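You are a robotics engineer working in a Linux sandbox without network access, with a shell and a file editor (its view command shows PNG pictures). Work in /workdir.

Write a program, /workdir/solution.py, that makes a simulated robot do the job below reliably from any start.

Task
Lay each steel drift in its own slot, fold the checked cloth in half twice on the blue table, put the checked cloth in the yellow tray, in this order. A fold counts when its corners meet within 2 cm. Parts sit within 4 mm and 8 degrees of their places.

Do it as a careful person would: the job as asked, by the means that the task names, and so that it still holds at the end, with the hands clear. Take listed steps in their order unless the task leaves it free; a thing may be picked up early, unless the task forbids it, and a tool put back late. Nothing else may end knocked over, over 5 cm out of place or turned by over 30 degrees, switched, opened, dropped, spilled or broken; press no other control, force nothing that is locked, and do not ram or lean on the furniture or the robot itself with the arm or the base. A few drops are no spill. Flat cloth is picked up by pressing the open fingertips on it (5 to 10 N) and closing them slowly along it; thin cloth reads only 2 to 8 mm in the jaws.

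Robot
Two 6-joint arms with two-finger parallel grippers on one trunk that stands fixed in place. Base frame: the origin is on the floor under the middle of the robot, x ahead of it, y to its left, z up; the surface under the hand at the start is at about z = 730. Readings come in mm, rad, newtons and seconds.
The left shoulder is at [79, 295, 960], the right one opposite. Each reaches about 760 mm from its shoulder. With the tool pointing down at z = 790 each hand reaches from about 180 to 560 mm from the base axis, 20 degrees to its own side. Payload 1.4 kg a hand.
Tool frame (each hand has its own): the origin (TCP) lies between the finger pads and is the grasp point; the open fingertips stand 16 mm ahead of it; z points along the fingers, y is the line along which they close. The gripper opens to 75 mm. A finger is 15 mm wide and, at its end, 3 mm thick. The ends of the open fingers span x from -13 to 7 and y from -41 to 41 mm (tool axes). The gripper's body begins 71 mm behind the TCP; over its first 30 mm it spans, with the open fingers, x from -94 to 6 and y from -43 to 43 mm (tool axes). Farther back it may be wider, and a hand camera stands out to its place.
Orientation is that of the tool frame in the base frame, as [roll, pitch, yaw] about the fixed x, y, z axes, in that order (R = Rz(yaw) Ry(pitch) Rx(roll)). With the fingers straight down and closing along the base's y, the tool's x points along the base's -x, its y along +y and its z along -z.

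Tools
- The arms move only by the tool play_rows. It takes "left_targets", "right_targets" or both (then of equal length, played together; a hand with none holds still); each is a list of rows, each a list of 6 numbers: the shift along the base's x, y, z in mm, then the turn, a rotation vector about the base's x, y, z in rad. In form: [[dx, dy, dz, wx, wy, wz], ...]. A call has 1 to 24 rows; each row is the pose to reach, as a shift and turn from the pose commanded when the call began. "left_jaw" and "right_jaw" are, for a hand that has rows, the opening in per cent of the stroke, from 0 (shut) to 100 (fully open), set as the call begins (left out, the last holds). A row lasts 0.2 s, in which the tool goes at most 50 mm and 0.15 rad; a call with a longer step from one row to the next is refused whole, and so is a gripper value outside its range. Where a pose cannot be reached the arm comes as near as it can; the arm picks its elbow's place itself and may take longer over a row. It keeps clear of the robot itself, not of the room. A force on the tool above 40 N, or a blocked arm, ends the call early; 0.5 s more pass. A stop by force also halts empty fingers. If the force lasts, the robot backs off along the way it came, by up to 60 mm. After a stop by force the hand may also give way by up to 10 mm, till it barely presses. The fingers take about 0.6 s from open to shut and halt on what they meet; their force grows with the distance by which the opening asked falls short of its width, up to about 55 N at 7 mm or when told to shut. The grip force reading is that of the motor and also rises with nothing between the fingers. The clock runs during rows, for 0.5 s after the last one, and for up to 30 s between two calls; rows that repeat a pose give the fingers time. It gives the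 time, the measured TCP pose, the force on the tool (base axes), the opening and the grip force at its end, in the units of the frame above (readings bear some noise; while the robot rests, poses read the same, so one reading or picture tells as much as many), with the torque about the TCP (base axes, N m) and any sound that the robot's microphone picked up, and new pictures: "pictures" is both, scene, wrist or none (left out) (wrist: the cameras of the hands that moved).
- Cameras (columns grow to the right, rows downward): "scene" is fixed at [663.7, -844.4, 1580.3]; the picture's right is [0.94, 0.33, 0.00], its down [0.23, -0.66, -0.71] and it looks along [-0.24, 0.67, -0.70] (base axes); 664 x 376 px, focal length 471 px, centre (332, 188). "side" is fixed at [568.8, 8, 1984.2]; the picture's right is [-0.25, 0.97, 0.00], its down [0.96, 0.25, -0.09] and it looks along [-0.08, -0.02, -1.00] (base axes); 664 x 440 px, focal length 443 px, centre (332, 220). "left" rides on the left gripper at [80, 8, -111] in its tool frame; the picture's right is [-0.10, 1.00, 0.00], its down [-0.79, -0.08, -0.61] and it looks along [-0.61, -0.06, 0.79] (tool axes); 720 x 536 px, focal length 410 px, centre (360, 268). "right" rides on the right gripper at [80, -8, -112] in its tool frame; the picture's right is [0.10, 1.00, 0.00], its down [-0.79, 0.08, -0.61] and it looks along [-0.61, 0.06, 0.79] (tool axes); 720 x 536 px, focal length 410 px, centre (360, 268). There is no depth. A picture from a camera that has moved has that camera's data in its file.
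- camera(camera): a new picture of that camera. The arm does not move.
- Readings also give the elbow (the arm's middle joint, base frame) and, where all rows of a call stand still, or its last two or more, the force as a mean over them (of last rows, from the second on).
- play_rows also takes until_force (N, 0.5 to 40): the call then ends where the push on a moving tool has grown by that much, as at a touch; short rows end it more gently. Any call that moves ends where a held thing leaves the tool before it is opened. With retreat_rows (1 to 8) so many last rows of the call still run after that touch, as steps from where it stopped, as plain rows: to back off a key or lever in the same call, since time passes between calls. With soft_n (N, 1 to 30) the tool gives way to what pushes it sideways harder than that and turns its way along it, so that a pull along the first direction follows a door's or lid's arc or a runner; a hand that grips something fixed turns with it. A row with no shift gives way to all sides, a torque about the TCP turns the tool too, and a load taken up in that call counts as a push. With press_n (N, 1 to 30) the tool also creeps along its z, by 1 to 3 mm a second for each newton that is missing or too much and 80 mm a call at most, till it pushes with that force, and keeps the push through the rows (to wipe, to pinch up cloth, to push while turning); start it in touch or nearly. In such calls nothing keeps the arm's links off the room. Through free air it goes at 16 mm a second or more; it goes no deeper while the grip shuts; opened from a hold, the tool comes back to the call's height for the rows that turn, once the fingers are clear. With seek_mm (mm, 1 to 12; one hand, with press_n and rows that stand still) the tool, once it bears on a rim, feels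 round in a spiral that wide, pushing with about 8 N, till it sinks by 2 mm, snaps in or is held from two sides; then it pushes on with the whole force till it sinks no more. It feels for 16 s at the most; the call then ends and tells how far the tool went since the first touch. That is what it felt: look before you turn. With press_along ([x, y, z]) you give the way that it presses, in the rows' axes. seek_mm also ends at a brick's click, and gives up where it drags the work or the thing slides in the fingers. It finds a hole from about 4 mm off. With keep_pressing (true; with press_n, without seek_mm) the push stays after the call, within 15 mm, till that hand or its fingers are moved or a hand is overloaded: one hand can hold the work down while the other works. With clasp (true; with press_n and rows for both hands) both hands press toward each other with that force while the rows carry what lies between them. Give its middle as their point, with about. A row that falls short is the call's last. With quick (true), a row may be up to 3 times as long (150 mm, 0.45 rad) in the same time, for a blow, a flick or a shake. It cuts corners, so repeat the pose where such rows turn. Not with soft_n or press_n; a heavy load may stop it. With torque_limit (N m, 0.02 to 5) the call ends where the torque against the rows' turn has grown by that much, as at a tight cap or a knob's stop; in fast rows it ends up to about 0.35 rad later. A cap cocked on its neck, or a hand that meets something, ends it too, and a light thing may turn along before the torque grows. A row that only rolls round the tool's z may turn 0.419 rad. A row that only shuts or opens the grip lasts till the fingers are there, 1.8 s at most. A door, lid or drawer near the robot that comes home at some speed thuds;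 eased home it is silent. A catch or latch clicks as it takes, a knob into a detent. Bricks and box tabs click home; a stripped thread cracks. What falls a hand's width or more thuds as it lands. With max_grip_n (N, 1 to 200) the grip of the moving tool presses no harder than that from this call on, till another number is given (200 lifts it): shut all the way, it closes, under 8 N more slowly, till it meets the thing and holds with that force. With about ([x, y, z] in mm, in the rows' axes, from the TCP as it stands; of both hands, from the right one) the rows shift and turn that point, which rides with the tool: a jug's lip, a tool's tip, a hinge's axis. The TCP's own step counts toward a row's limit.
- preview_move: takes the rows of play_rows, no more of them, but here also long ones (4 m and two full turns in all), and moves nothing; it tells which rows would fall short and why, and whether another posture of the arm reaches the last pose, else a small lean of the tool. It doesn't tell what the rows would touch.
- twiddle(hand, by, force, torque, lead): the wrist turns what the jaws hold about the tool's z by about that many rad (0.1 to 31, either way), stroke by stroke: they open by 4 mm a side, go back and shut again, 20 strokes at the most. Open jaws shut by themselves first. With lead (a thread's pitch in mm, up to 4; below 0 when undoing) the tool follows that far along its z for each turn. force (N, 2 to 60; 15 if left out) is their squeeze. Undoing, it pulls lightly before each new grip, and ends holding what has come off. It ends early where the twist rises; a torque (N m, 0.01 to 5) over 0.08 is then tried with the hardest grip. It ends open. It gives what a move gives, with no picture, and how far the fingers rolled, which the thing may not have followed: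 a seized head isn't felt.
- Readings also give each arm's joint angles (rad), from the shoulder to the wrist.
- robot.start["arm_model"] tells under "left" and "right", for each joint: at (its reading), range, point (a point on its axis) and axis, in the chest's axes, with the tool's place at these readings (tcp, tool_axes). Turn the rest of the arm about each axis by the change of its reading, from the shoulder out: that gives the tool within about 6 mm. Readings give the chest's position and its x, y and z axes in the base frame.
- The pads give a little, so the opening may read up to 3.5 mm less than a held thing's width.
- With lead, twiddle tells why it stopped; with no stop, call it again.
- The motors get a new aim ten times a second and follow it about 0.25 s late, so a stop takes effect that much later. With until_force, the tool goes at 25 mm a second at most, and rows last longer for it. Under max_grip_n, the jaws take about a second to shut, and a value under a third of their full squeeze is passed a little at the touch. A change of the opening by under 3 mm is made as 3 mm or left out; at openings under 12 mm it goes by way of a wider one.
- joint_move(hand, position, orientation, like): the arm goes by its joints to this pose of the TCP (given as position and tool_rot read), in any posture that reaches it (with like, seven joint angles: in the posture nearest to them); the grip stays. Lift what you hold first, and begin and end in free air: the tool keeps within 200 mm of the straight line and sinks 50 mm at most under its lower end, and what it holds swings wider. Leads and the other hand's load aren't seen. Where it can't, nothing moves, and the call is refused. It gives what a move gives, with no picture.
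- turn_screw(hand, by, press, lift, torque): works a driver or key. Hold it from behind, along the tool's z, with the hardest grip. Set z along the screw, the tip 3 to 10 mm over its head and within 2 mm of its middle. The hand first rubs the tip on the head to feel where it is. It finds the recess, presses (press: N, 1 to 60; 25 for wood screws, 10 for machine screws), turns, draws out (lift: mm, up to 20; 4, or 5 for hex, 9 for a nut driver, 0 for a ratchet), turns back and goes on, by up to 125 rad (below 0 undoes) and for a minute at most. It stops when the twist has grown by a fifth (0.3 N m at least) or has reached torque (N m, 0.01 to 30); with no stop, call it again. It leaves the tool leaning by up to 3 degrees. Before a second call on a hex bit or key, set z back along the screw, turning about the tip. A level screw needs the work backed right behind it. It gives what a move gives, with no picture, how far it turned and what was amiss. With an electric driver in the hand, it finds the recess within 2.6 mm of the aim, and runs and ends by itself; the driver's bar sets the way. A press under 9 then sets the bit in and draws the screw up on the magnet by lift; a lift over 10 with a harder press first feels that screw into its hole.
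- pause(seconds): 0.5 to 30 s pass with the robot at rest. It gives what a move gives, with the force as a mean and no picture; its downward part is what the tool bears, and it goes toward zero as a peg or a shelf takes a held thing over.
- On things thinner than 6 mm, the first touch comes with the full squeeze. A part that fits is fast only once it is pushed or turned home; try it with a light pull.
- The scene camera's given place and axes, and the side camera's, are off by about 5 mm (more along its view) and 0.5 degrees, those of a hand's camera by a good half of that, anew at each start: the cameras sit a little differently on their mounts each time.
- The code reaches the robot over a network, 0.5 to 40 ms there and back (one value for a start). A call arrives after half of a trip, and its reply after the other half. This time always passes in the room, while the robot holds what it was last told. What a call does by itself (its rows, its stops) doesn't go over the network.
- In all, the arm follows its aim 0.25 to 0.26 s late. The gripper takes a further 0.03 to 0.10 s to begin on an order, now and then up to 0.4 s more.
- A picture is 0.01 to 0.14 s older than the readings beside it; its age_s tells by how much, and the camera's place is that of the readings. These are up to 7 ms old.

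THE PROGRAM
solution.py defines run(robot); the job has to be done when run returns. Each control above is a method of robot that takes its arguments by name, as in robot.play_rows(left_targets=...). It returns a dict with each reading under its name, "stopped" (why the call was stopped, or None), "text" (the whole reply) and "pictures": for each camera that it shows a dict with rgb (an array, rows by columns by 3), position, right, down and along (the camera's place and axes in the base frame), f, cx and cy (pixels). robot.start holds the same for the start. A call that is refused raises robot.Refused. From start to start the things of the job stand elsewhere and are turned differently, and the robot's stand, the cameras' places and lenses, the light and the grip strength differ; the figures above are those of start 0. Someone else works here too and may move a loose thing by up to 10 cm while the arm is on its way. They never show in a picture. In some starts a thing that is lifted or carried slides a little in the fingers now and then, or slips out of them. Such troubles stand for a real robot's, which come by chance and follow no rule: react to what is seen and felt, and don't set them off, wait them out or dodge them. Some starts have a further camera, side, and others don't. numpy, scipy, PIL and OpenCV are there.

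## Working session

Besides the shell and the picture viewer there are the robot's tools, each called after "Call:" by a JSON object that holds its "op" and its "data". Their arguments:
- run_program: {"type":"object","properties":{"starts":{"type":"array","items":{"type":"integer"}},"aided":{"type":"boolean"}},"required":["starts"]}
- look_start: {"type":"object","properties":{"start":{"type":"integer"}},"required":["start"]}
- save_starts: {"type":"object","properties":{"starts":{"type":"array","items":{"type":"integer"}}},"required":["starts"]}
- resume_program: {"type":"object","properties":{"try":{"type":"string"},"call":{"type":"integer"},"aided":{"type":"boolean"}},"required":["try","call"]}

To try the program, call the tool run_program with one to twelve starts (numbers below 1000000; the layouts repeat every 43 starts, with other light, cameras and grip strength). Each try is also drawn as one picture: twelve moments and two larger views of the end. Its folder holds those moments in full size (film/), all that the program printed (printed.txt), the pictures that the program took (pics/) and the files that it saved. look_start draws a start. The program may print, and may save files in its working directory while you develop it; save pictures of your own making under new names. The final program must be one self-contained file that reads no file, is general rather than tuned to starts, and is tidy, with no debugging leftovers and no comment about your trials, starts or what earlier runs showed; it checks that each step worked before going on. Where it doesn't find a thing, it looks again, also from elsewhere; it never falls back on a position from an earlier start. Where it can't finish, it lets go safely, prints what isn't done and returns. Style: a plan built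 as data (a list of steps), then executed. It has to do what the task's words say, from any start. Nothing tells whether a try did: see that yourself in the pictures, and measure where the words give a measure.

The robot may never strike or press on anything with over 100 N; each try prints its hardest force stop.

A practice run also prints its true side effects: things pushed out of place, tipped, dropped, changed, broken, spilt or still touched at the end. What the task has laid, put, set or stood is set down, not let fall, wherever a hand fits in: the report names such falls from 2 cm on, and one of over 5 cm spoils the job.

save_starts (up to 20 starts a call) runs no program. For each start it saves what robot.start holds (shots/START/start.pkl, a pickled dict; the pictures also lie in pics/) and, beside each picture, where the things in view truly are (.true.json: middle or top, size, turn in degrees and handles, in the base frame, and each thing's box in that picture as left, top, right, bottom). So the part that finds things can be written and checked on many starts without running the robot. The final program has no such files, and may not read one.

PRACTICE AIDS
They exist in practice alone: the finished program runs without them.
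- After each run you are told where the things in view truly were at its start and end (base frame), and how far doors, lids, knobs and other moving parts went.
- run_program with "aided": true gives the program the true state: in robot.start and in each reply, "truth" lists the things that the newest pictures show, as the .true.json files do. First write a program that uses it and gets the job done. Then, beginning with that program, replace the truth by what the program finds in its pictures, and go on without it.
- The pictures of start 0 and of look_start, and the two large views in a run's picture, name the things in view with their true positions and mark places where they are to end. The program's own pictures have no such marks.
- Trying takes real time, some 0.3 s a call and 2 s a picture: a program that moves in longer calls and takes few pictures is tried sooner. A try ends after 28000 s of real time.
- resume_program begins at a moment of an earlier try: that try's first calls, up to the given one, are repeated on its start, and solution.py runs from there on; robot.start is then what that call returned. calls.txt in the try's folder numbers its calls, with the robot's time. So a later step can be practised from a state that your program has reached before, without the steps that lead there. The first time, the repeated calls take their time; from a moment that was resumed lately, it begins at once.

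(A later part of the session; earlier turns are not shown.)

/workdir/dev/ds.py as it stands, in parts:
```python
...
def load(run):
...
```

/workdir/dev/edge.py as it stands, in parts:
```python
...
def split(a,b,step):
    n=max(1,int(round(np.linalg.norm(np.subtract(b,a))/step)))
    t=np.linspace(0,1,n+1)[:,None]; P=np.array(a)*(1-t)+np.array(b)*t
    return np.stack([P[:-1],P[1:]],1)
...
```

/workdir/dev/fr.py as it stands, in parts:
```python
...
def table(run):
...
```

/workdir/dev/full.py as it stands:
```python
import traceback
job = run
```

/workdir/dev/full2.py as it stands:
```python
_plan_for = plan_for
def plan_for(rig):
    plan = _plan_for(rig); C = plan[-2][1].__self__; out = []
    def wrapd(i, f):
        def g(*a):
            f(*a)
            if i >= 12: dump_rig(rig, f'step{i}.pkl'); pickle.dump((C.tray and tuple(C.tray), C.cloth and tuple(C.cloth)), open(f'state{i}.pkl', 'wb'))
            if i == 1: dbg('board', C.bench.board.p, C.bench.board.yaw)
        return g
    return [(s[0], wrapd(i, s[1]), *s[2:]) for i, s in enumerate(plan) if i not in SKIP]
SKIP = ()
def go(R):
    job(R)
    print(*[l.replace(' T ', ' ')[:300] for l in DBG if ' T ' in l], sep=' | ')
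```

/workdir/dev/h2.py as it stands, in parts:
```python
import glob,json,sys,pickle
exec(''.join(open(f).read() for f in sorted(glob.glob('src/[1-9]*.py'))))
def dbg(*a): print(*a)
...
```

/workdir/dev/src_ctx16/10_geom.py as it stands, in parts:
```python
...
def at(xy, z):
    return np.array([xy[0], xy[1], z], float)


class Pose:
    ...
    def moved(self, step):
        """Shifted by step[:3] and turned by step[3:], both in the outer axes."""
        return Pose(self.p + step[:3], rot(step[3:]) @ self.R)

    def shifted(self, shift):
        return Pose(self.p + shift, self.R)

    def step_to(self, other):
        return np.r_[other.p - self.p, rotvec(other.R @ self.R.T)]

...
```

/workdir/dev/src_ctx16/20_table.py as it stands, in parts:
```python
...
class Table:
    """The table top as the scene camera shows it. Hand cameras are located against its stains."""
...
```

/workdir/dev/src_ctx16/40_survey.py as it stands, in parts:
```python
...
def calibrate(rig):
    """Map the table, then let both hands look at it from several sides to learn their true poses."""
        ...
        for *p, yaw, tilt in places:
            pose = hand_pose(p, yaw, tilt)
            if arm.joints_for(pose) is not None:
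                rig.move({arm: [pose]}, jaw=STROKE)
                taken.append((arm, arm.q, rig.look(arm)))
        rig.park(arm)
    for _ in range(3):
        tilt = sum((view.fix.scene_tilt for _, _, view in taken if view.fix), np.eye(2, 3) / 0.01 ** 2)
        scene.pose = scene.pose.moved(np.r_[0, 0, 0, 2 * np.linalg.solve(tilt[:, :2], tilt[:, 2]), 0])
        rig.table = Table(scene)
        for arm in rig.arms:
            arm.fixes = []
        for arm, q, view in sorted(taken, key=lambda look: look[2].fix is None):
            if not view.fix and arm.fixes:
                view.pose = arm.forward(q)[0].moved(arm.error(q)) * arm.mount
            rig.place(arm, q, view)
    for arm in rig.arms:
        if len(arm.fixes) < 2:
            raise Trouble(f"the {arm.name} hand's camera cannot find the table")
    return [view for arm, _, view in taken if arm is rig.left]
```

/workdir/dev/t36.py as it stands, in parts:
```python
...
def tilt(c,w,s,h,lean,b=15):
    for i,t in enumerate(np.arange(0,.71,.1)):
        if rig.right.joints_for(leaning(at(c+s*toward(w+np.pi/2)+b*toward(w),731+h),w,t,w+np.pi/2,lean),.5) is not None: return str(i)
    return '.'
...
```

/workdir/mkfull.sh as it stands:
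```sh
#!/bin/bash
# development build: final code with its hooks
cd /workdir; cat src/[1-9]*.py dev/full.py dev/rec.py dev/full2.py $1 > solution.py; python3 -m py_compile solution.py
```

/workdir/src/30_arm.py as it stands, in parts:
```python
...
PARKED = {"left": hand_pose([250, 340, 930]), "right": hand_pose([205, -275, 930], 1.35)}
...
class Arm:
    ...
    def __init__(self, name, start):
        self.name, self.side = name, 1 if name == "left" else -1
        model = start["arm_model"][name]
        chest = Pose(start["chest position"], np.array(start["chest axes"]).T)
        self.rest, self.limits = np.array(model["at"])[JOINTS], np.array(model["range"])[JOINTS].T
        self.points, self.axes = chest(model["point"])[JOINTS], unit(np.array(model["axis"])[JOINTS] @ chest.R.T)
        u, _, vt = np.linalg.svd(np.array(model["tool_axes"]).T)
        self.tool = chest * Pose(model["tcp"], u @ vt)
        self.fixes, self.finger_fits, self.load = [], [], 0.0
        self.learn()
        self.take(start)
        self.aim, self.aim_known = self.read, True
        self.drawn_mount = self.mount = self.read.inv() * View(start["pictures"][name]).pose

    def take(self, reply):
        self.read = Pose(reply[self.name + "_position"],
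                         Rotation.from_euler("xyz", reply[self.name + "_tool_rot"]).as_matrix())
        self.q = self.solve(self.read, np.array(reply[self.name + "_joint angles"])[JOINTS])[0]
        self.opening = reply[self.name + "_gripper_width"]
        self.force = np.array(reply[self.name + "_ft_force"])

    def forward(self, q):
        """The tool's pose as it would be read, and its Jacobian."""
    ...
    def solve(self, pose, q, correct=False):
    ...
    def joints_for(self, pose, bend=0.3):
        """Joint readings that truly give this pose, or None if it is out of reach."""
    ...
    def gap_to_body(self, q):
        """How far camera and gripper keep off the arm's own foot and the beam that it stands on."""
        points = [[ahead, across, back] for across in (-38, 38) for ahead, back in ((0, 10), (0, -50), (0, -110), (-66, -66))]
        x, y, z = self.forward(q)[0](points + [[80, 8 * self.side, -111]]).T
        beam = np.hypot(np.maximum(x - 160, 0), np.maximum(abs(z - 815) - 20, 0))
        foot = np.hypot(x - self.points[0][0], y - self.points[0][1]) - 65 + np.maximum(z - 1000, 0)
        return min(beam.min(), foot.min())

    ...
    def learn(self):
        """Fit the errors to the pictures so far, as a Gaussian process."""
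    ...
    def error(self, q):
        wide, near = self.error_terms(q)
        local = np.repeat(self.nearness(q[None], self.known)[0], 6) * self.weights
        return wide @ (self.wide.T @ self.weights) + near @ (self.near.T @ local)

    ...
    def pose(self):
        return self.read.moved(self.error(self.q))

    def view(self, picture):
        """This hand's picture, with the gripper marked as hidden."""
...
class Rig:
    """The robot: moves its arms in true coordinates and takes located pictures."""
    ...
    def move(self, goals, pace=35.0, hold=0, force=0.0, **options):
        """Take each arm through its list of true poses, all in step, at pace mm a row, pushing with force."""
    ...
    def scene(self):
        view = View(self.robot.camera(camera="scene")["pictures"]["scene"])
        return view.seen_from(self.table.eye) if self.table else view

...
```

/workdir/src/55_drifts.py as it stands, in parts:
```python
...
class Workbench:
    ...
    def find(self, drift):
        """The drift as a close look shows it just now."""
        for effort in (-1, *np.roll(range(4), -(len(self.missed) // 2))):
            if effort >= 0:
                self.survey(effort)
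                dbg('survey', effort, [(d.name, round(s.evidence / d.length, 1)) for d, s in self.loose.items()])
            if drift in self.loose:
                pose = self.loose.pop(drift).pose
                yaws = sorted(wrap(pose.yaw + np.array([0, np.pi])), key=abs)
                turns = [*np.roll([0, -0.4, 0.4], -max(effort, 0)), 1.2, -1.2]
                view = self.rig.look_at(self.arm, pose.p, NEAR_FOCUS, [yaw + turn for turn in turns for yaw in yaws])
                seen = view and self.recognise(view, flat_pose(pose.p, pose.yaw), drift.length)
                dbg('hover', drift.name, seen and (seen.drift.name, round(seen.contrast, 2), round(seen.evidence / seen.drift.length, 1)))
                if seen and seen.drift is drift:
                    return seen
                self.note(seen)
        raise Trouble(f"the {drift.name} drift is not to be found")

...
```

Call:
{"op": "run_program", "data": {"starts": [270,273,275,281,290,291,295,260,266,268,277,298], "aided": true}}

```text
start 270: the program ran to its end; ended at 53 s after 28 calls; force stops 0; side effects: none; picture: runs/118_start270/film.png
truly, at the start (base frame, mm): long drift middle [437.0, 168.0, 738.0], turned -92.0 degrees; medium drift middle [354.0, 342.0, 738.0], turned -85.0 degrees; short drift middle [444.0, 367.0, 738.0], turned -108.0 degrees; stubby drift middle [500.0, 348.0, 738.0], turned 96.0 degrees; tiny drift middle [512.0, 120.0, 738.0], turned -132.0 degrees; checked cloth middle [602.0, -88.0, 731.0], its own corners [[433.0, 55.0, 731.0], [459.0, -252.0, 731.0], [774.0, -231.0, 731.0], [747.0, 83.0, 731.0]], 100% lying open; blue table top [595.0, -15.0, 730.0], turned -90.0 degrees; yellow tray top [562.0, -370.0, 734.0], turned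 -92.0 degrees
truly, at the end (base frame, mm): long drift middle [437.0, 168.0, 738.0], turned -92.0 degrees; medium drift middle [354.0, 342.0, 738.0], turned -85.0 degrees; short drift middle [444.0, 367.0, 738.0], turned -108.0 degrees; stubby drift middle [500.0, 348.0, 738.0], turned 96.0 degrees; tiny drift middle [512.0, 120.0, 738.0], turned -132.0 degrees; checked cloth middle [602.0, -88.0, 731.0], its own corners [[433.0, 55.0, 731.0], [459.0, -252.0, 731.0], [774.0, -231.0, 731.0], [747.0, 83.0, 731.0]], 100% lying open; blue table top [595.0, -15.0, 730.0], turned -90.0 degrees; yellow tray top [562.0, -370.0, 734.0], turned -92.0 degrees; yellow tray middle [562.0, -370.0, 745.0], turned -92.0 degrees; door middle [-149.0, 522.0, 999.0], turned to 0.0 degrees (shut 0.0, open 100.0)
truly, parts that move: door turns from 0 (shut) to 100 (open) degrees: 0 at the start, 0 to 0 on the way, 0 at the end
Could not lay the long drift if it lies handy: can't multiply sequence by non-int of type 'numpy.bool'.
Not done: lay the long drift if it lies handy; lay the medium drift if it lies handy; lay the short drift if it lies handy; lay the stubby drift if it lies handy; lay the tiny drift if it lies handy; see the long drift into its slot; see the medium drift into its slot; see the short drift into its slot; see the stubby drift into its slot; see the tiny drift into its slot; find the tray; fold the cloth once; fold the cloth again; turn the folded cloth to the tray; put the cloth in the tray; take the hands clear
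26 FAILED TypeError("can't multiply sequence by non-int of type 'numpy.bool'") Traceback (most recent call last):
  File "solution.py", line 1882, in run
    action(*arguments)
    ~~~~~~^^^^^^^^^^^^
  File "solution.py", line 2016, in g
    f(*a)
    ~^^^^
  File "solution.py", line 1296, in lay

start 273: the program ran to its end; ended at 47 s after 24 calls; force stops 0; side effects: none; picture: runs/118_start273/film.png
truly, at the start (base frame, mm): long drift middle [309.0, 207.0, 738.0], turned -90.0 degrees; medium drift middle [432.0, 151.0, 738.0], turned 84.0 degrees; short drift middle [485.0, 91.0, 738.0], turned -90.0 degrees; stubby drift middle [552.0, 370.0, 738.0], turned -169.0 degrees; tiny drift middle [386.0, 50.0, 738.0], turned -167.0 degrees; checked cloth middle [574.0, -138.0, 731.0], its own corners [[404.0, 4.0, 731.0], [435.0, -310.0, 731.0], [747.0, -280.0, 731.0], [717.0, 34.0, 731.0]], 100% lying open; blue table top [595.0, -65.0, 730.0], turned -90.0 degrees; yellow tray top [440.0, -448.0, 734.0], turned -93.0 degrees; yellow tray middle [440.0, -448.0, 745.0], turned -93.0 degrees
truly, at the end (base frame, mm): long drift middle [309.0, 207.0, 738.0], turned -90.0 degrees; medium drift middle [432.0, 151.0, 738.0], turned 84.0 degrees; short drift middle [485.0, 91.0, 738.0], turned -90.0 degrees; stubby drift middle [552.0, 370.0, 738.0], turned -169.0 degrees; tiny drift middle [386.0, 50.0, 738.0], turned -167.0 degrees; checked cloth middle [574.0, -138.0, 731.0], its own corners [[404.0, 4.0, 731.0], [435.0, -310.0, 731.0], [747.0, -280.0, 731.0], [717.0, 34.0, 731.0]], 100% lying open; blue table top [595.0, -65.0, 730.0], turned -90.0 degrees; yellow tray top [440.0, -448.0, 734.0], turned -93.0 degrees;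 yellow tray middle [440.0, -448.0, 745.0], turned -93.0 degrees; door middle [-149.0, 472.0, 999.0], turned to 0.0 degrees (shut 0.0, open 100.0)
truly, parts that move: door turns from 0 (shut) to 100 (open) degrees: 0 at the start, 0 to 0 on the way, 0 at the end
Could not lay the long drift if it lies handy: can't multiply sequence by non-int of type 'numpy.bool'.
Not done: lay the long drift if it lies handy; lay the medium drift if it lies handy; lay the short drift if it lies handy; lay the stubby drift if it lies handy; lay the tiny drift if it lies handy; see the long drift into its slot; see the medium drift into its slot; see the short drift into its slot; see the stubby drift into its slot; see the tiny drift into its slot; find the tray; fold the cloth once; fold the cloth again; turn the folded cloth to the tray; put the cloth in the tray; take the hands clear
22 FAILED TypeError("can't multiply sequence by non-int of type 'numpy.bool'") Traceback (most recent call last):
  File "solution.py", line 1882, in run
    action(*arguments)
    ~~~~~~^^^^^^^^^^^^
  File "solution.py", line 2016, in g
    f(*a)
    ~^^^^
  File "solution.py", line 1296, in lay

start 275: the program ran to its end; ended at 52 s after 28 calls; force stops 0; side effects: none; picture: runs/118_start275/film.png
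truly, at the start (base frame, mm): long drift middle [324.0, 361.0, 738.0], turned -91.0 degrees; medium drift middle [261.0, 316.0, 738.0], turned -94.0 degrees; short drift middle [367.0, 235.0, 738.0], turned -95.0 degrees; stubby drift middle [395.0, 438.0, 738.0], turned 179.0 degrees; tiny drift middle [413.0, 190.0, 738.0], turned -90.0 degrees; checked cloth middle [479.0, -16.0, 731.0], its own corners [[310.0, 128.0, 731.0], [338.0, -187.0, 731.0], [651.0, -160.0, 731.0], [624.0, 155.0, 731.0]], 100% lying open; blue table top [495.0, 35.0, 730.0], turned -90.0 degrees; yellow tray top [390.0, -348.0, 734.0], turned -92.0 degrees; yellow tray middle [390.0, -348.0, 745.0], turned -92.0 degrees
truly, at the end (base frame, mm): long drift middle [324.0, 361.0, 738.0], turned -91.0 degrees; medium drift middle [261.0, 316.0, 738.0], turned -94.0 degrees; short drift middle [367.0, 235.0, 738.0], turned -95.0 degrees; stubby drift middle [395.0, 438.0, 738.0], turned 179.0 degrees; tiny drift middle [413.0, 190.0, 738.0], turned -90.0 degrees; checked cloth middle [479.0, -16.0, 731.0], its own corners [[310.0, 128.0, 731.0], [338.0, -187.0, 731.0], [651.0, -160.0, 731.0], [624.0, 155.0, 731.0]], 100% lying open; blue table top [495.0, 35.0, 730.0], turned -90.0 degrees; yellow tray top [390.0, -348.0, 734.0], turned -92.0 degrees; yellow tray middle [390.0, -348.0, 745.0], turned -92.0 degrees
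Could not lay the long drift if it lies handy: can't multiply sequence by non-int of type 'numpy.bool'.
Not done: lay the long drift if it lies handy; lay the medium drift if it lies handy; lay the short drift if it lies handy; lay the stubby drift if it lies handy; lay the tiny drift if it lies handy; see the long drift into its slot; see the medium drift into its slot; see the short drift into its slot; see the stubby drift into its slot; see the tiny drift into its slot; find the tray; fold the cloth once; fold the cloth again; turn the folded cloth to the tray; put the cloth in the tray; take the hands clear
26 FAILED TypeError("can't multiply sequence by non-int of type 'numpy.bool'") Traceback (most recent call last):
  File "solution.py", line 1882, in run
    action(*arguments)
    ~~~~~~^^^^^^^^^^^^
  File "solution.py", line 2016, in g
    f(*a)
    ~^^^^
  File "solution.py", line 1296, in lay

start 281: the program ran to its end; ended at 37 s after 22 calls; force stops 0; side effects: none; picture: runs/118_start281/film.png
truly, at the start (base frame, mm): long drift middle [360.0, 180.0, 738.0], turned -90.0 degrees; medium drift middle [296.0, 245.0, 738.0], turned -87.0 degrees; short drift middle [424.0, 143.0, 738.0], turned -79.0 degrees; stubby drift middle [431.0, 285.0, 738.0], turned 161.0 degrees; tiny drift middle [359.0, 59.0, 738.0], turned -1.0 degrees; checked cloth middle [464.0, -125.0, 731.0], its own corners [[308.0, 32.0, 731.0], [310.0, -283.0, 731.0], [623.0, -282.0, 731.0], [623.0, 33.0, 731.0]], 100% lying open; blue table top [545.0, -65.0, 730.0], turned -90.0 degrees; yellow tray top [386.0, -449.0, 734.0], turned -91.0 degrees; yellow tray middle [386.0, -449.0, 745.0], turned -91.0 degrees
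truly, at the end (base frame, mm): long drift middle [360.0, 180.0, 738.0], turned -90.0 degrees; medium drift middle [296.0, 245.0, 738.0], turned -87.0 degrees; short drift middle [424.0, 143.0, 738.0], turned -79.0 degrees; stubby drift middle [431.0, 285.0, 738.0], turned 161.0 degrees; tiny drift middle [359.0, 59.0, 738.0], turned -1.0 degrees; checked cloth middle [464.0, -125.0, 731.0], its own corners [[308.0, 32.0, 731.0], [310.0, -283.0, 731.0], [623.0, -282.0, 731.0], [623.0, 33.0, 731.0]], 100% lying open; blue table top [545.0, -65.0, 730.0], turned -90.0 degrees; yellow tray top [386.0, -449.0, 734.0], turned -91.0 degrees; yellow tray middle [386.0, -449.0, 745.0], turned -91.0 degrees
Could not locate the hands on the table: a pose is out of the right arm's reach.
The right hand stays where it is: a pose is out of the right arm's reach.
Not done: locate the hands on the table; find the board with the slots; lay the long drift if it lies handy; lay the medium drift if it lies handy; lay the short drift if it lies handy; lay the stubby drift if it lies handy; lay the tiny drift if it lies handy; see the long drift into its slot; see the medium drift into its slot; see the short drift into its slot; see the stubby drift into its slot; see the tiny drift into its slot; find the tray; fold the cloth once; fold the cloth again; turn the folded cloth to the tray; put the cloth in the tray; take the hands clear
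21 FAILED Trouble("a pose is out of the right arm's reach") Traceback (most recent call last):
  File "solution.py", line 1882, in run
    action(*arguments)
    ~~~~~~^^^^^^^^^^^^
  File "solution.py", line 2016, in g
    f(*a)
    ~^^^^
  File "solution.py", line 745, in calibrate
    rig.park(arm

start 290: the program ran to its end; ended at 48 s after 26 calls; force stops 0; side effects: none; picture: runs/118_start290/film.png
truly, at the start (base frame, mm): long drift middle [406.0, 164.0, 738.0], turned -97.0 degrees; medium drift middle [332.0, 238.0, 738.0], turned 65.0 degrees; short drift middle [466.0, 117.0, 738.0], turned 96.0 degrees; stubby drift middle [489.0, 288.0, 738.0], turned -65.0 degrees; tiny drift middle [514.0, 145.0, 738.0], turned -92.0 degrees; checked cloth middle [485.0, -137.0, 731.0], its own corners [[312.0, 2.0, 731.0], [349.0, -312.0, 731.0], [661.0, -276.0, 731.0], [626.0, 38.0, 731.0]], 100% lying open; blue table top [595.0, -65.0, 730.0], turned -90.0 degrees; yellow tray top [566.0, -421.0, 734.0], turned -89.0 degrees
truly, at the end (base frame, mm): long drift middle [406.0, 164.0, 738.0], turned -97.0 degrees; medium drift middle [332.0, 238.0, 738.0], turned 65.0 degrees; short drift middle [466.0, 117.0, 738.0], turned 96.0 degrees; stubby drift middle [489.0, 288.0, 738.0], turned -65.0 degrees; tiny drift middle [514.0, 145.0, 738.0], turned -92.0 degrees; checked cloth middle [485.0, -137.0, 731.0], its own corners [[312.0, 2.0, 731.0], [349.0, -312.0, 731.0], [661.0, -276.0, 731.0], [626.0, 38.0, 731.0]], 100% lying open; blue table top [595.0, -65.0, 730.0], turned -90.0 degrees; yellow tray top [566.0, -421.0, 734.0], turned -89.0 degrees; door middle [-149.0, 472.0, 999.0], turned to 0.0 degrees (shut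 0.0, open 100.0); yellow tray middle [566.0, -421.0, 745.0], turned -89.0 degrees
truly, parts that move: door turns from 0 (shut) to 100 (open) degrees: 0 at the start, 0 to 0 on the way, 0 at the end
Could not lay the long drift if it lies handy: can't multiply sequence by non-int of type 'numpy.bool'.
Not done: lay the long drift if it lies handy; lay the medium drift if it lies handy; lay the short drift if it lies handy; lay the stubby drift if it lies handy; lay the tiny drift if it lies handy; see the long drift into its slot; see the medium drift into its slot; see the short drift into its slot; see the stubby drift into its slot; see the tiny drift into its slot; find the tray; fold the cloth once; fold the cloth again; turn the folded cloth to the tray; put the cloth in the tray; take the hands clear
24 FAILED TypeError("can't multiply sequence by non-int of type 'numpy.bool'") Traceback (most recent call last):
  File "solution.py", line 1882, in run
    action(*arguments)
    ~~~~~~^^^^^^^^^^^^
  File "solution.py", line 2016, in g
    f(*a)
    ~^^^^
  File "solution.py", line 1296, in lay

start 291: the program ran to its end; ended at 53 s after 28 calls; force stops 0; side effects: none; picture: runs/118_start291/film.png
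truly, at the start (base frame, mm): long drift middle [395.0, 266.0, 738.0], turned -91.0 degrees; medium drift middle [386.0, 436.0, 738.0], turned 67.0 degrees; short drift middle [496.0, 245.0, 738.0], turned -88.0 degrees; stubby drift middle [335.0, 284.0, 738.0], turned 84.0 degrees; tiny drift middle [487.0, 463.0, 738.0], turned -118.0 degrees; checked cloth middle [586.0, 34.0, 731.0], its own corners [[435.0, 196.0, 731.0], [427.0, -120.0, 731.0], [740.0, -128.0, 731.0], [750.0, 187.0, 731.0]], 100% lying open; blue table top [595.0, 85.0, 730.0], turned -90.0 degrees; yellow tray top [474.0, -305.0, 734.0], turned -86.0 degrees; yellow tray middle [474.0, -305.0, 745.0], turned -86.0 degrees
truly, at the end (base frame, mm): long drift middle [395.0, 266.0, 738.0], turned -91.0 degrees; medium drift middle [386.0, 436.0, 738.0], turned 67.0 degrees; short drift middle [496.0, 245.0, 738.0], turned -88.0 degrees; stubby drift middle [335.0, 284.0, 738.0], turned 84.0 degrees; tiny drift middle [487.0, 463.0, 738.0], turned -118.0 degrees; checked cloth middle [586.0, 34.0, 731.0], its own corners [[435.0, 196.0, 731.0], [427.0, -120.0, 731.0], [740.0, -128.0, 731.0], [750.0, 187.0, 731.0]], 100% lying open; blue table top [595.0, 85.0, 730.0], turned -90.0 degrees; yellow tray top [474.0, -305.0, 734.0], turned -86.0 degrees; yellow tray middle [474.0, -305.0, 745.0], turned -86.0 degrees
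Could not lay the long drift if it lies handy: can't multiply sequence by non-int of type 'numpy.bool'.
Not done: lay the long drift if it lies handy; lay the medium drift if it lies handy; lay the short drift if it lies handy; lay the stubby drift if it lies handy; lay the tiny drift if it lies handy; see the long drift into its slot; see the medium drift into its slot; see the short drift into its slot; see the stubby drift into its slot; see the tiny drift into its slot; find the tray; fold the cloth once; fold the cloth again; turn the folded cloth to the tray; put the cloth in the tray; take the hands clear
26 FAILED TypeError("can't multiply sequence by non-int of type 'numpy.bool'") Traceback (most recent call last):
  File "solution.py", line 1882, in run
    action(*arguments)
    ~~~~~~^^^^^^^^^^^^
  File "solution.py", line 2016, in g
    f(*a)
    ~^^^^
  File "solution.py", line 1296, in lay

start 295: the program ran to its end; ended at 51 s after 28 calls; force stops 0; side effects: none; picture: runs/118_start295/film.png
truly, at the start (base frame, mm): long drift middle [307.0, 204.0, 738.0], turned -99.0 degrees; medium drift middle [254.0, 330.0, 738.0], turned -92.0 degrees; short drift middle [357.0, 181.0, 738.0], turned -93.0 degrees; stubby drift middle [358.0, 428.0, 738.0], turned 146.0 degrees; tiny drift middle [397.0, 316.0, 738.0], turned -91.0 degrees; checked cloth middle [402.0, -37.0, 731.0], its own corners [[225.0, 96.0, 731.0], [272.0, -216.0, 731.0], [583.0, -170.0, 731.0], [536.0, 142.0, 731.0]], 100% lying open; blue table top [495.0, 35.0, 730.0], turned -90.0 degrees; yellow tray top [476.0, -342.0, 734.0], turned -84.0 degrees; yellow tray middle [476.0, -342.0, 745.0], turned -84.0 degrees
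truly, at the end (base frame, mm): long drift middle [307.0, 204.0, 738.0], turned -99.0 degrees; medium drift middle [254.0, 330.0, 738.0], turned -92.0 degrees; short drift middle [357.0, 181.0, 738.0], turned -93.0 degrees; stubby drift middle [358.0, 428.0, 738.0], turned 146.0 degrees; tiny drift middle [397.0, 316.0, 738.0], turned -91.0 degrees; checked cloth middle [402.0, -37.0, 731.0], its own corners [[225.0, 96.0, 731.0], [272.0, -216.0, 731.0], [583.0, -170.0, 731.0], [536.0, 142.0, 731.0]], 100% lying open; blue table top [495.0, 35.0, 730.0], turned -90.0 degrees; yellow tray top [476.0, -342.0, 734.0], turned -84.0 degrees; yellow tray middle [476.0, -342.0, 745.0], turned -84.0 degrees
Could not lay the long drift if it lies handy: can't multiply sequence by non-int of type 'numpy.bool'.
Not done: lay the long drift if it lies handy; lay the medium drift if it lies handy; lay the short drift if it lies handy; lay the stubby drift if it lies handy; lay the tiny drift if it lies handy; see the long drift into its slot; see the medium drift into its slot; see the short drift into its slot; see the stubby drift into its slot; see the tiny drift into its slot; find the tray; fold the cloth once; fold the cloth again; turn the folded cloth to the tray; put the cloth in the tray; take the hands clear
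26 FAILED TypeError("can't multiply sequence by non-int of type 'numpy.bool'") Traceback (most recent call last):
  File "solution.py", line 1882, in run
    action(*arguments)
    ~~~~~~^^^^^^^^^^^^
  File "solution.py", line 2016, in g
    f(*a)
    ~^^^^
  File "solution.py", line 1296, in lay

start 260: the program ran to its end; ended at 53 s after 28 calls; force stops 0; side effects: none; picture: runs/118_start260/film.png
truly, at the start (base frame, mm): long drift middle [417.0, 245.0, 738.0], turned -92.0 degrees; medium drift middle [348.0, 169.0, 738.0], turned -107.0 degrees; short drift middle [458.0, 225.0, 738.0], turned -96.0 degrees; stubby drift middle [460.0, 394.0, 738.0], turned 103.0 degrees; tiny drift middle [477.0, 118.0, 738.0], turned -103.0 degrees; checked cloth middle [516.0, -73.0, 731.0], its own corners [[341.0, 63.0, 731.0], [384.0, -250.0, 731.0], [694.0, -208.0, 731.0], [653.0, 104.0, 731.0]], 100% lying open; blue table top [595.0, -15.0, 730.0], turned -90.0 degrees; yellow tray top [495.0, -387.0, 734.0], turned -93.0 degrees; yellow tray middle [495.0, -387.0, 745.0], turned -93.0 degrees
truly, at the end (base frame, mm): long drift middle [417.0, 245.0, 738.0], turned -92.0 degrees; medium drift middle [348.0, 169.0, 738.0], turned -107.0 degrees; short drift middle [458.0, 225.0, 738.0], turned -96.0 degrees; stubby drift middle [460.0, 394.0, 738.0], turned 103.0 degrees; tiny drift middle [477.0, 118.0, 738.0], turned -103.0 degrees; checked cloth middle [516.0, -73.0, 731.0], its own corners [[341.0, 63.0, 731.0], [384.0, -250.0, 731.0], [694.0, -208.0, 731.0], [653.0, 104.0, 731.0]], 100% lying open; blue table top [595.0, -15.0, 730.0], turned -90.0 degrees; yellow tray top [495.0, -387.0, 734.0], turned -93.0 degrees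; yellow tray middle [495.0, -387.0, 745.0], turned -93.0 degrees; door middle [-149.0, 522.0, 999.0], turned to 0.0 degrees (shut 0.0, open 100.0)
truly, parts that move: door turns from 0 (shut) to 100 (open) degrees: 0 at the start, 0 to 0 on the way, 0 at the end
Could not lay the long drift if it lies handy: can't multiply sequence by non-int of type 'numpy.bool'.
Not done: lay the long drift if it lies handy; lay the medium drift if it lies handy; lay the short drift if it lies handy; lay the stubby drift if it lies handy; lay the tiny drift if it lies handy; see the long drift into its slot; see the medium drift into its slot; see the short drift into its slot; see the stubby drift into its slot; see the tiny drift into its slot; find the tray; fold the cloth once; fold the cloth again; turn the folded cloth to the tray; put the cloth in the tray; take the hands clear
26 FAILED TypeError("can't multiply sequence by non-int of type 'numpy.bool'") Traceback (most recent call last):
  File "solution.py", line 1882, in run
    action(*arguments)
    ~~~~~~^^^^^^^^^^^^
  File "solution.py", line 2016, in g
    f(*a)
    ~^^^^
  File "solution.py", line 1296, in lay

start 266: the program ran to its end; ended at 49 s after 26 calls; force stops 0; side effects: none; picture: runs/118_start266/film.png
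truly, at the start (base frame, mm): long drift middle [410.0, 238.0, 738.0], turned -99.0 degrees; medium drift middle [327.0, 251.0, 738.0], turned 115.0 degrees; short drift middle [457.0, 286.0, 738.0], turned -91.0 degrees; stubby drift middle [421.0, 416.0, 738.0], turned -23.0 degrees; tiny drift middle [497.0, 164.0, 738.0], turned -122.0 degrees; checked cloth middle [562.0, -28.0, 731.0], its own corners [[402.0, 125.0, 731.0], [412.0, -190.0, 731.0], [725.0, -181.0, 731.0], [717.0, 134.0, 731.0]], 100% lying open; blue table top [595.0, 35.0, 730.0], turned -90.0 degrees; yellow tray top [587.0, -342.0, 734.0], turned -79.0 degrees
truly, at the end (base frame, mm): long drift middle [410.0, 238.0, 738.0], turned -99.0 degrees; medium drift middle [327.0, 251.0, 738.0], turned 115.0 degrees; short drift middle [457.0, 286.0, 738.0], turned -91.0 degrees; stubby drift middle [421.0, 416.0, 738.0], turned -23.0 degrees; tiny drift middle [497.0, 164.0, 738.0], turned -122.0 degrees; checked cloth middle [562.0, -28.0, 731.0], its own corners [[402.0, 125.0, 731.0], [412.0, -190.0, 731.0], [725.0, -181.0, 731.0], [717.0, 134.0, 731.0]], 100% lying open; blue table top [595.0, 35.0, 730.0], turned -90.0 degrees; yellow tray top [587.0, -342.0, 734.0], turned -79.0 degrees; yellow tray middle [587.0, -342.0, 745.0], turned -79.0 degrees
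Could not lay the long drift if it lies handy: can't multiply sequence by non-int of type 'numpy.bool'.
Not done: lay the long drift if it lies handy; lay the medium drift if it lies handy; lay the short drift if it lies handy; lay the stubby drift if it lies handy; lay the tiny drift if it lies handy; see the long drift into its slot; see the medium drift into its slot; see the short drift into its slot; see the stubby drift into its slot; see the tiny drift into its slot; find the tray; fold the cloth once; fold the cloth again; turn the folded cloth to the tray; put the cloth in the tray; take the hands clear
24 FAILED TypeError("can't multiply sequence by non-int of type 'numpy.bool'") Traceback (most recent call last):
  File "solution.py", line 1882, in run
    action(*arguments)
    ~~~~~~^^^^^^^^^^^^
  File "solution.py", line 2016, in g
    f(*a)
    ~^^^^
  File "solution.py", line 1296, in lay

start 268: the program ran to its end; ended at 53 s after 28 calls; force stops 0; side effects: none; picture: runs/118_start268/film.png
truly, at the start (base frame, mm): long drift middle [498.0, 107.0, 738.0], turned -176.0 degrees; medium drift middle [366.0, 319.0, 738.0], turned 79.0 degrees; short drift middle [448.0, 193.0, 738.0], turned -102.0 degrees; stubby drift middle [514.0, 249.0, 738.0], turned 118.0 degrees; tiny drift middle [356.0, 188.0, 738.0], turned -115.0 degrees; checked cloth middle [535.0, -85.0, 731.0], its own corners [[362.0, 53.0, 731.0], [400.0, -260.0, 731.0], [712.0, -223.0, 731.0], [674.0, 91.0, 731.0]], 100% lying open; blue table top [595.0, -15.0, 730.0], turned -90.0 degrees; yellow tray top [522.0, -403.0, 734.0], turned -93.0 degrees; yellow tray middle [522.0, -403.0, 745.0], turned -93.0 degrees
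truly, at the end (base frame, mm): long drift middle [498.0, 107.0, 738.0], turned -176.0 degrees; medium drift middle [366.0, 319.0, 738.0], turned 79.0 degrees; short drift middle [448.0, 193.0, 738.0], turned -102.0 degrees; stubby drift middle [514.0, 249.0, 738.0], turned 118.0 degrees; tiny drift middle [356.0, 188.0, 738.0], turned -115.0 degrees; checked cloth middle [535.0, -85.0, 731.0], its own corners [[362.0, 53.0, 731.0], [400.0, -260.0, 731.0], [712.0, -223.0, 731.0], [674.0, 91.0, 731.0]], 100% lying open; blue table top [595.0, -15.0, 730.0], turned -90.0 degrees; yellow tray top [522.0, -403.0, 734.0], turned -93.0 degrees; yellow tray middle [522.0, -403.0, 745.0], turned -93.0 degrees
truly, parts that move: door turns from 0 (shut) to 100 (open) degrees: 0 at the start, 0 to 0 on the way, 0 at the end
Could not lay the long drift if it lies handy: can't multiply sequence by non-int of type 'numpy.bool'.
Not done: lay the long drift if it lies handy; lay the medium drift if it lies handy; lay the short drift if it lies handy; lay the stubby drift if it lies handy; lay the tiny drift if it lies handy; see the long drift into its slot; see the medium drift into its slot; see the short drift into its slot; see the stubby drift into its slot; see the tiny drift into its slot; find the tray; fold the cloth once; fold the cloth again; turn the folded cloth to the tray; put the cloth in the tray; take the hands clear
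26 FAILED TypeError("can't multiply sequence by non-int of type 'numpy.bool'") Traceback (most recent call last):
  File "solution.py", line 1882, in run
    action(*arguments)
    ~~~~~~^^^^^^^^^^^^
  File "solution.py", line 2016, in g
    f(*a)
    ~^^^^
  File "solution.py", line 1296, in lay

start 277: the program ran to its end; ended at 49 s after 26 calls; force stops 0; side effects: none; picture: runs/118_start277/film.png
truly, at the start (base frame, mm): long drift middle [314.0, 258.0, 738.0], turned -87.0 degrees; medium drift middle [237.0, 210.0, 738.0], turned 81.0 degrees; short drift middle [358.0, 267.0, 738.0], turned -93.0 degrees; stubby drift middle [352.0, 431.0, 738.0], turned -120.0 degrees; tiny drift middle [410.0, 173.0, 738.0], turned -103.0 degrees; checked cloth middle [474.0, -15.0, 731.0], its own corners [[286.0, 101.0, 731.0], [361.0, -205.0, 731.0], [665.0, -127.0, 731.0], [592.0, 173.0, 731.0]], 100% lying open; blue table top [495.0, 35.0, 730.0], turned -90.0 degrees; yellow tray top [377.0, -344.0, 734.0], turned -84.0 degrees; yellow tray middle [377.0, -344.0, 745.0], turned -84.0 degrees
truly, at the end (base frame, mm): long drift middle [314.0, 258.0, 738.0], turned -87.0 degrees; medium drift middle [237.0, 210.0, 738.0], turned 81.0 degrees; short drift middle [358.0, 267.0, 738.0], turned -93.0 degrees; stubby drift middle [352.0, 431.0, 738.0], turned -120.0 degrees; tiny drift middle [410.0, 173.0, 738.0], turned -103.0 degrees; checked cloth middle [474.0, -15.0, 731.0], its own corners [[286.0, 101.0, 731.0], [361.0, -205.0, 731.0], [665.0, -127.0, 731.0], [592.0, 173.0, 731.0]], 100% lying open; blue table top [495.0, 35.0, 730.0], turned -90.0 degrees; yellow tray top [377.0, -344.0, 734.0], turned -84.0 degrees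; yellow tray middle [377.0, -344.0, 745.0], turned -84.0 degrees
Could not lay the long drift if it lies handy: can't multiply sequence by non-int of type 'numpy.bool'.
Not done: lay the long drift if it lies handy; lay the medium drift if it lies handy; lay the short drift if it lies handy; lay the stubby drift if it lies handy; lay the tiny drift if it lies handy; see the long drift into its slot; see the medium drift into its slot; see the short drift into its slot; see the stubby drift into its slot; see the tiny drift into its slot; find the tray; fold the cloth once; fold the cloth again; turn the folded cloth to the tray; put the cloth in the tray; take the hands clear
24 FAILED TypeError("can't multiply sequence by non-int of type 'numpy.bool'") Traceback (most recent call last):
  File "solution.py", line 1882, in run
    action(*arguments)
    ~~~~~~^^^^^^^^^^^^
  File "solution.py", line 2016, in g
    f(*a)
    ~^^^^
  File "solution.py", line 1296, in lay

start 298: the program ran to its end; ended at 54 s after 28 calls; force stops 0; side effects: none; picture: runs/118_start298/film.png
truly, at the start (base frame, mm): long drift middle [410.0, 230.0, 738.0], turned -90.0 degrees; medium drift middle [349.0, 301.0, 738.0], turned -66.0 degrees; short drift middle [458.0, 150.0, 738.0], turned 99.0 degrees; stubby drift middle [451.0, 303.0, 738.0], turned 85.0 degrees; tiny drift middle [503.0, 117.0, 738.0], turned -85.0 degrees; checked cloth middle [535.0, -85.0, 731.0], its own corners [[362.0, 53.0, 731.0], [400.0, -260.0, 731.0], [712.0, -223.0, 731.0], [674.0, 91.0, 731.0]], 100% lying open; blue table top [595.0, -15.0, 730.0], turned -90.0 degrees; yellow tray top [541.0, -387.0, 734.0], turned -88.0 degrees
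truly, at the end (base frame, mm): long drift middle [410.0, 230.0, 738.0], turned -90.0 degrees; medium drift middle [349.0, 301.0, 738.0], turned -66.0 degrees; short drift middle [458.0, 150.0, 738.0], turned 99.0 degrees; stubby drift middle [451.0, 303.0, 738.0], turned 85.0 degrees; tiny drift middle [503.0, 117.0, 738.0], turned -85.0 degrees; checked cloth middle [535.0, -85.0, 731.0], its own corners [[362.0, 53.0, 731.0], [400.0, -260.0, 731.0], [712.0, -223.0, 731.0], [674.0, 91.0, 731.0]], 100% lying open; blue table top [595.0, -15.0, 730.0], turned -90.0 degrees; yellow tray top [541.0, -387.0, 734.0], turned -88.0 degrees; yellow tray middle [541.0, -387.0, 745.0], turned -88.0 degrees; door middle [-149.0, 522.0, 999.0], turned to 0.0 degrees (shut 0.0, open 100.0)
truly, parts that move: door turns from 0 (shut) to 100 (open) degrees: 0 at the start, 0 to 0 on the way, 0 at the end
Could not lay the long drift if it lies handy: can't multiply sequence by non-int of type 'numpy.bool'.
Not done: lay the long drift if it lies handy; lay the medium drift if it lies handy; lay the short drift if it lies handy; lay the stubby drift if it lies handy; lay the tiny drift if it lies handy; see the long drift into its slot; see the medium drift into its slot; see the short drift into its slot; see the stubby drift into its slot; see the tiny drift into its slot; find the tray; fold the cloth once; fold the cloth again; turn the folded cloth to the tray; put the cloth in the tray; take the hands clear
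26 FAILED TypeError("can't multiply sequence by non-int of type 'numpy.bool'") Traceback (most recent call last):
  File "solution.py", line 1882, in run
    action(*arguments)
    ~~~~~~^^^^^^^^^^^^
  File "solution.py", line 2016, in g
    f(*a)
    ~^^^^
  File "solution.py", line 1296, in lay
```

```bash
cd /workdir; sed -i 's/for effort in (-1, \*np.roll(range(4), -(len(self.missed) \/\/ 2))):/for effort in [-1] + [(len(self.missed) \/\/ 2 + k) % 4 for k in range(4)]:/' src/55_drifts.py; grep -n "for effort" src/55_drifts.py; cat runs/118_start281/dbg.txt | head -30; cat runs/118_start281/calls.txt | cut -c1-150; cat > dev/cal.py <<'E'
import glob,json,sys,pickle
exec(''.join(open(f).read() for f in sorted(glob.glob('src/[1-9]*.py'))))
def dbg(*a): print(*a)
np.set_printoptions(suppress=True, precision=2, linewidth=200)
DEG = np.array([1, 1, 1, 57.3, 57.3, 57.3])
class Fake:
    class Refused(Exception): pass
    def __init__(s,log): s.log=log; s.i=0; s.start=log[0][2]
    def __getattr__(s,name):
        def f(**k):
            s.i+=1; n,kk,o=s.log[s.i]; assert n==name,(n,name,s.i); return o
        return f
_place=Rig.place
def place(s,arm,q,view):
    p0=view.pose; v=_place(s,arm,q,view); f=view.fix
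    print(s.robot.i,arm.name,len(arm.fixes),f and (round(float(f.agreement),2),(arm.forward(q)[0]*arm.mount).step_to(f.pose)*DEG,np.sqrt(np.diag(f.covariance))*DEG)); return v
Rig.place=place
log=pickle.load(open(f'runs/{sys.argv[1]}/log.pkl','rb')); rig=Rig(Fake(log))
try: calibrate(rig)
except Exception as e: print(repr(e))
print(rig.table.far_corner)
E
python3 dev/cal.py 118_start281
```

```text
132:        for effort in [-1] + [(len(self.missed) // 2 + k) % 4 for k in range(4)]:
21 T FAILED Trouble("a pose is out of the right arm's reach") Traceback (most recent call last):
  File "solution.py", line 1882, in run
    action(*arguments)
    ~~~~~~^^^^^^^^^^^^
  File "solution.py", line 2016, in g
    f(*a)
    ~^^^^
  File "solution.py", line 745, in calibrate
    rig.park(arm)
    ~~~~~~~~^^^^^
  File "solution.py", line 680, in park
    self.move({arm: [PARKED[arm.name]] for arm in arms})
    ~~~~~~~~~^^^^^^^^^^^^^^^^^^^^^^^^^^^^^^^^^^^^^^^^^^^
  File "solution.py", line 580, in move
    raise Trouble(f"a pose is out of the {arm.name} arm's reach")
<run_path>.Trouble: a pose is out of the right arm's reach

1 3.0 s play_rows
2 3.0 s camera
3 5.2 s play_rows
4 5.9 s play_rows
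5 7.7 s play_rows
6 8.4 s play_rows
7 10.6 s play_rows
8 11.4 s play_rows
9 14.9 s play_rows
10 15.6 s play_rows
11 18.3 s play_rows
12 19.1 s play_rows
13 22.1 s play_rows
14 24.8 s play_rows
15 25.5 s play_rows
16 28.1 s play_rows
17 28.8 s play_rows
18 31.1 s play_rows
19 31.9 s play_rows
20 34.9 s play_rows
21 35.6 s play_rows
22 36.5 s play_rows
4 left 1 (0.96, array([17.75, 11.34,  1.63, -1.69, -2.65,  1.45]), array([0.34, 0.39, 0.4 , 0.03, 0.05, 0.04]))
6 left 2 (0.92, array([16.89,  7.95, -1.76, -1.55, -2.7 ,  1.76]), array([0.56, 0.45, 0.62, 0.06, 0.13, 0.04]))
8 left 3 (0.91, array([16.4 , 11.2 , -0.92, -0.72, -3.18,  1.87]), array([0.4 , 0.39, 0.47, 0.07, 0.07, 0.04]))
10 left 4 (0.95, array([19.28,  6.71, -0.98, -1.28, -2.86,  1.96]), array([0.37, 0.42, 0.36, 0.06, 0.06, 0.04]))
12 left 5 (0.96, array([15.21,  7.62,  0.76, -2.06, -2.31,  1.14]), array([0.36, 0.55, 0.41, 0.04, 0.07, 0.07]))
15 right 1 (0.98, array([19.97, 11.63,  4.18, -0.95,  2.33, -1.14]), array([0.16, 0.22, 0.28, 0.02, 0.04, 0.02]))
17 right 2 (0.95, array([23.72,  8.27,  0.31, -2.59,  0.53, -1.22]), array([0.44, 0.77, 0.5 , 0.11, 0.06, 0.06]))
19 right 2 None
21 right 3 (0.98, array([18.16,  9.57,  2.4 , -1.37,  2.29, -1.31]), array([0.19, 0.42, 0.29, 0.03, 0.04, 0.06]))
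Trouble("a pose is out of the right arm's reach")
[864. 454.]
```

```bash
cd /workdir; python3 - <<'E'
p='src/30_arm.py'; s=open(p).read()
def rep(a,b):
    global s
    assert s.count(a)==1,(s.count(a),a); s=s.replace(a,b)
rep("""        self.learn()
        self.take(start)
""","""        self.learn()
        self.parked = self.joints_for(PARKED[name], 0.15)
        self.take(start)
""")
rep("""        self.move({arm: [PARKED[arm.name]] for arm in arms})
""","""        self.move({arm: [PARKED[arm.name].moved(arm.error(arm.parked))] for arm in arms})
""")
open(p,'w').write(s)
E
cat > dev/cal2.py <<'E'
exec(open('dev/cal.py').read().split('_place=')[0])
from multiprocessing import Pool
def one(d):
    try:
        log=pickle.load(open(f'{d}/log.pkl','rb')); log=log[:40]+[log[21]]*5; rig=Rig(Fake(log))
        pk=[round(a.gap_to_body(a.parked),1) for a in rig.arms]
        calibrate(rig)
        t=[t for t in log[0][2].get('truth') or [] if t['name']=='blue table']; t=np.array((t[0].get('top') or t[0].get('centre'))[:2]) if t else np.zeros(2)
        e=[np.mean([a.error(q)[:3] for q,_,_ in a.fixes],0) for a in rig.arms]
        return f"{d[5:]} {pk} corner off {rig.table.far_corner-t-[290,500]} L {e[0].round()} R {e[1].round()} n {[len(a.fixes) for a in rig.arms]}"
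    except Exception as e: return f'{d} {e!r}'
with Pool(4) as P:
    for l in P.map(one,sorted(sum((glob.glob(f'runs/{r}_*') for r in sys.argv[1:]),[]))): print(l)
E
nproc; time python3 dev/cal2.py 118 117 116
```

```text
2
116_start219 [np.float64(95.9), np.float64(47.9)] corner off [3. 1.] L [-8. -8. -1.] R [ -4. -12.  -2.] n [5, 4]
116_start227 [np.float64(95.9), np.float64(48.1)] corner off [-3. 13.] L [-18.  -1.   1.] R [-13. -11.  -1.] n [5, 4]
116_start230 [np.float64(95.9), np.float64(48.1)] corner off [ 7. -7.] L [  7. -10.  -2.] R [ 3. -1. -3.] n [4, 4]
116_start232 [np.float64(95.9), np.float64(48.1)] corner off [13. 15.] L [3. 4. 3.] R [ 2.  5. -0.] n [5, 4]
116_start234 [np.float64(95.9), np.float64(48.1)] corner off [1. 7.] L [-5. -1. -2.] R [-6.  4.  1.] n [5, 3]
116_start238 [np.float64(96.0), np.float64(47.9)] corner off [1. 3.] L [-7. -7. -0.] R [-4. -5. -3.] n [5, 4]
116_start245 [np.float64(96.0), np.float64(48.2)] corner off [ 5. -9.] L [  3. -11.  -4.] R [ 2. -8. -3.] n [5, 4]
116_start248 [np.float64(96.1), np.float64(48.2)] corner off [13. 15.] L [3. 9. 0.] R [-1.  8.  1.] n [5, 4]
117_start219 [np.float64(95.9), np.float64(47.9)] corner off [3. 1.] L [-8. -8. -1.] R [ -5. -12.  -2.] n [5, 4]
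117_start223 [np.float64(95.9), np.float64(48.1)] corner off [ 7. -5.] L [  0. -12.   1.] R [  0. -11.  -1.] n [4, 4]
117_start230 [np.float64(95.9), np.float64(48.1)] corner off [ 7. -7.] L [  6. -10.  -2.] R [ 2. -1. -4.] n [4, 4]
117_start231 [np.float64(95.7), np.float64(47.9)] corner off [13.  7.] L [ 0. -2.  1.] R [-1. -8. -0.] n [5, 4]
117_start247 [np.float64(95.9), np.float64(48.1)] corner off [-5.  1.] L [-11.  -7.  -3.] R [-8. -4. -2.] n [4, 2]
117_start249 [np.float64(96.0), np.float64(48.2)] corner off [ 9. 13.] L [ 0.  5. -1.] R [-2. -2. -3.] n [5, 4]
117_start251 [np.float64(96.0), np.float64(48.2)] corner off [17.  5.] L [ 9. -2.  1.] R [ 7. -0.  1.] n [5, 4]
117_start254 [np.float64(95.7), np.float64(47.9)] corner off [11.  9.] L [ 1. -1. -0.] R [ 4. -4. -1.] n [5, 4]
118_start260 [np.float64(96.0), np.float64(48.2)] corner off [13.  1.] L [ 6. -4. -0.] R [ 4. -9. -4.] n [5, 4]
118_start266 [np.float64(95.8), np.float64(48.0)] corner off [ 7. 11.] L [-5.  3.  3.] R [-5. -1.  0.] n [4, 4]
118_start268 [np.float64(96.1), np.float64(48.2)] corner off [ 1. 11.] L [-9.  2. -4.] R [-5.  1.  0.] n [5, 4]
118_start270 [np.float64(95.8), np.float64(48.0)] corner off [11. 15.] L [1. 6. 1.] R [ 2. -3. -1.] n [5, 4]
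118_start273 [np.float64(96.1), np.float64(48.0)] corner off [ 7. -5.] L [ -2. -15.  -0.] R [  1. -11.  -0.] n [4, 3]
118_start275 [np.float64(95.9), np.float64(48.0)] corner off [3. 5.] L [-5. -4.  2.] R [-8. -2. -1.] n [5, 4]
118_start277 [np.float64(95.8), np.float64(48.0)] corner off [-3. 11.] L [-15.  -0.   0.] R [-12.   1.   4.] n [5, 3]
118_start281 [np.float64(95.9), np.float64(47.9)] corner off [25.  5.] L [21. -1.  1.] R [17.  1. -3.] n [5, 4]
118_start290 [np.float64(96.0), np.float64(48.2)] corner off [15. 17.] L [6. 9. 2.] R [ 4.  2. -0.] n [4, 3]
118_start291 [np.float64(95.8), np.float64(48.0)] corner off [  9. -15.] L [  7. -15.  -3.] R [ 1. -9. -2.] n [5, 4]
118_start295 [np.float64(95.9), np.float64(48.1)] corner off [7. 5.] L [-1. -4. -1.] R [-1. -9. -4.] n [5, 4]
118_start298 [np.float64(95.9), np.float64(48.1)] corner off [5. 7.] L [-6. -4.  2.] R [-5. -5.  3.] n [5, 4]
real	1m29.710s
user	2m51.487s
sys	0m2.993s
```

```bash
cd /workdir; python3 - <<'E'
p='src/40_survey.py'; s=open(p).read()
def rep(a,b):
    global s
    assert s.count(a)==1,(s.count(a),a); s=s.replace(a,b)
rep("""        scene.pose = scene.pose.moved(np.r_[0, 0, 0, 2 * np.linalg.solve(tilt[:, :2], tilt[:, 2]), 0])
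        rig.table = Table(scene)
""","""        shift = at(-np.mean([arm.error(q) for arm, q, _ in taken], 0), 0)
        scene.pose = scene.pose.moved(np.r_[shift, 2 * np.linalg.solve(tilt[:, :2], tilt[:, 2]), 0])
        rig.table = Table(scene)
""")
rep("""            if not view.fix and arm.fixes:
""","""            view.pose = view.pose.shifted(shift)
            if not view.fix and arm.fixes:
""")
rep("""    return [view for arm, _, view in taken if arm is rig.left]
""","")
open(p,'w').write(s)
E
grep -n "^def at" -A3 src/10_geom.py; sed -i 's/Pool(4)/Pool(2)/' dev/cal2.py; time python3 dev/cal2.py 118
```

```text
50:def at(xy, z):
51-    return np.array([xy[0], xy[1], z], float)
52-
53-
118_start260 [np.float64(96.0), np.float64(48.2)] corner off [7. 7.] L [ 1.  1. -0.] R [-1. -3. -4.] n [5, 4]
118_start266 [np.float64(95.8), np.float64(48.0)] corner off [11. 11.] L [0. 2. 3.] R [-0. -2. -0.] n [4, 4]
118_start268 [np.float64(96.1), np.float64(48.2)] corner off [9. 7.] L [-2.  0. -3.] R [ 2. -1.  0.] n [5, 4]
118_start270 [np.float64(95.8), np.float64(48.0)] corner off [ 9. 13.] L [-1.  4.  1.] R [ 0. -5. -1.] n [5, 4]
118_start273 [np.float64(96.1), np.float64(48.0)] corner off [9. 9.] L [-1. -2. -0.] R [ 2.  2. -0.] n [4, 3]
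118_start275 [np.float64(95.9), np.float64(48.0)] corner off [9. 7.] L [ 1. -1.  2.] R [-1.  1. -1.] n [5, 4]
118_start277 [np.float64(95.8), np.float64(48.0)] corner off [11. 11.] L [-1. -0.  0.] R [2. 1. 4.] n [5, 3]
118_start281 [np.float64(95.9), np.float64(47.9)] corner off [7. 3.] L [ 2. -1.  1.] R [-2.  0. -3.] n [5, 3]
118_start290 [np.float64(96.0), np.float64(48.2)] corner off [9. 9.] L [1. 3. 2.] R [-1. -4. -0.] n [4, 3]
118_start291 [np.float64(95.8), np.float64(48.0)] corner off [ 5. -1.] L [ 2. -2. -2.] R [-4.  4. -2.] n [5, 4]
118_start295 [np.float64(95.9), np.float64(48.1)] corner off [ 9. 11.] L [ 0.  2. -1.] R [ 0. -3. -4.] n [5, 4]
118_start298 [np.float64(95.9), np.float64(48.1)] corner off [11. 11.] L [-1.  0.  2.] R [ 1. -1.  3.] n [5, 4]
real	0m35.648s
user	1m6.479s
sys	0m0.740s
```

```bash
cd /workdir; ./mkfull.sh
```

```text
(no output)
```

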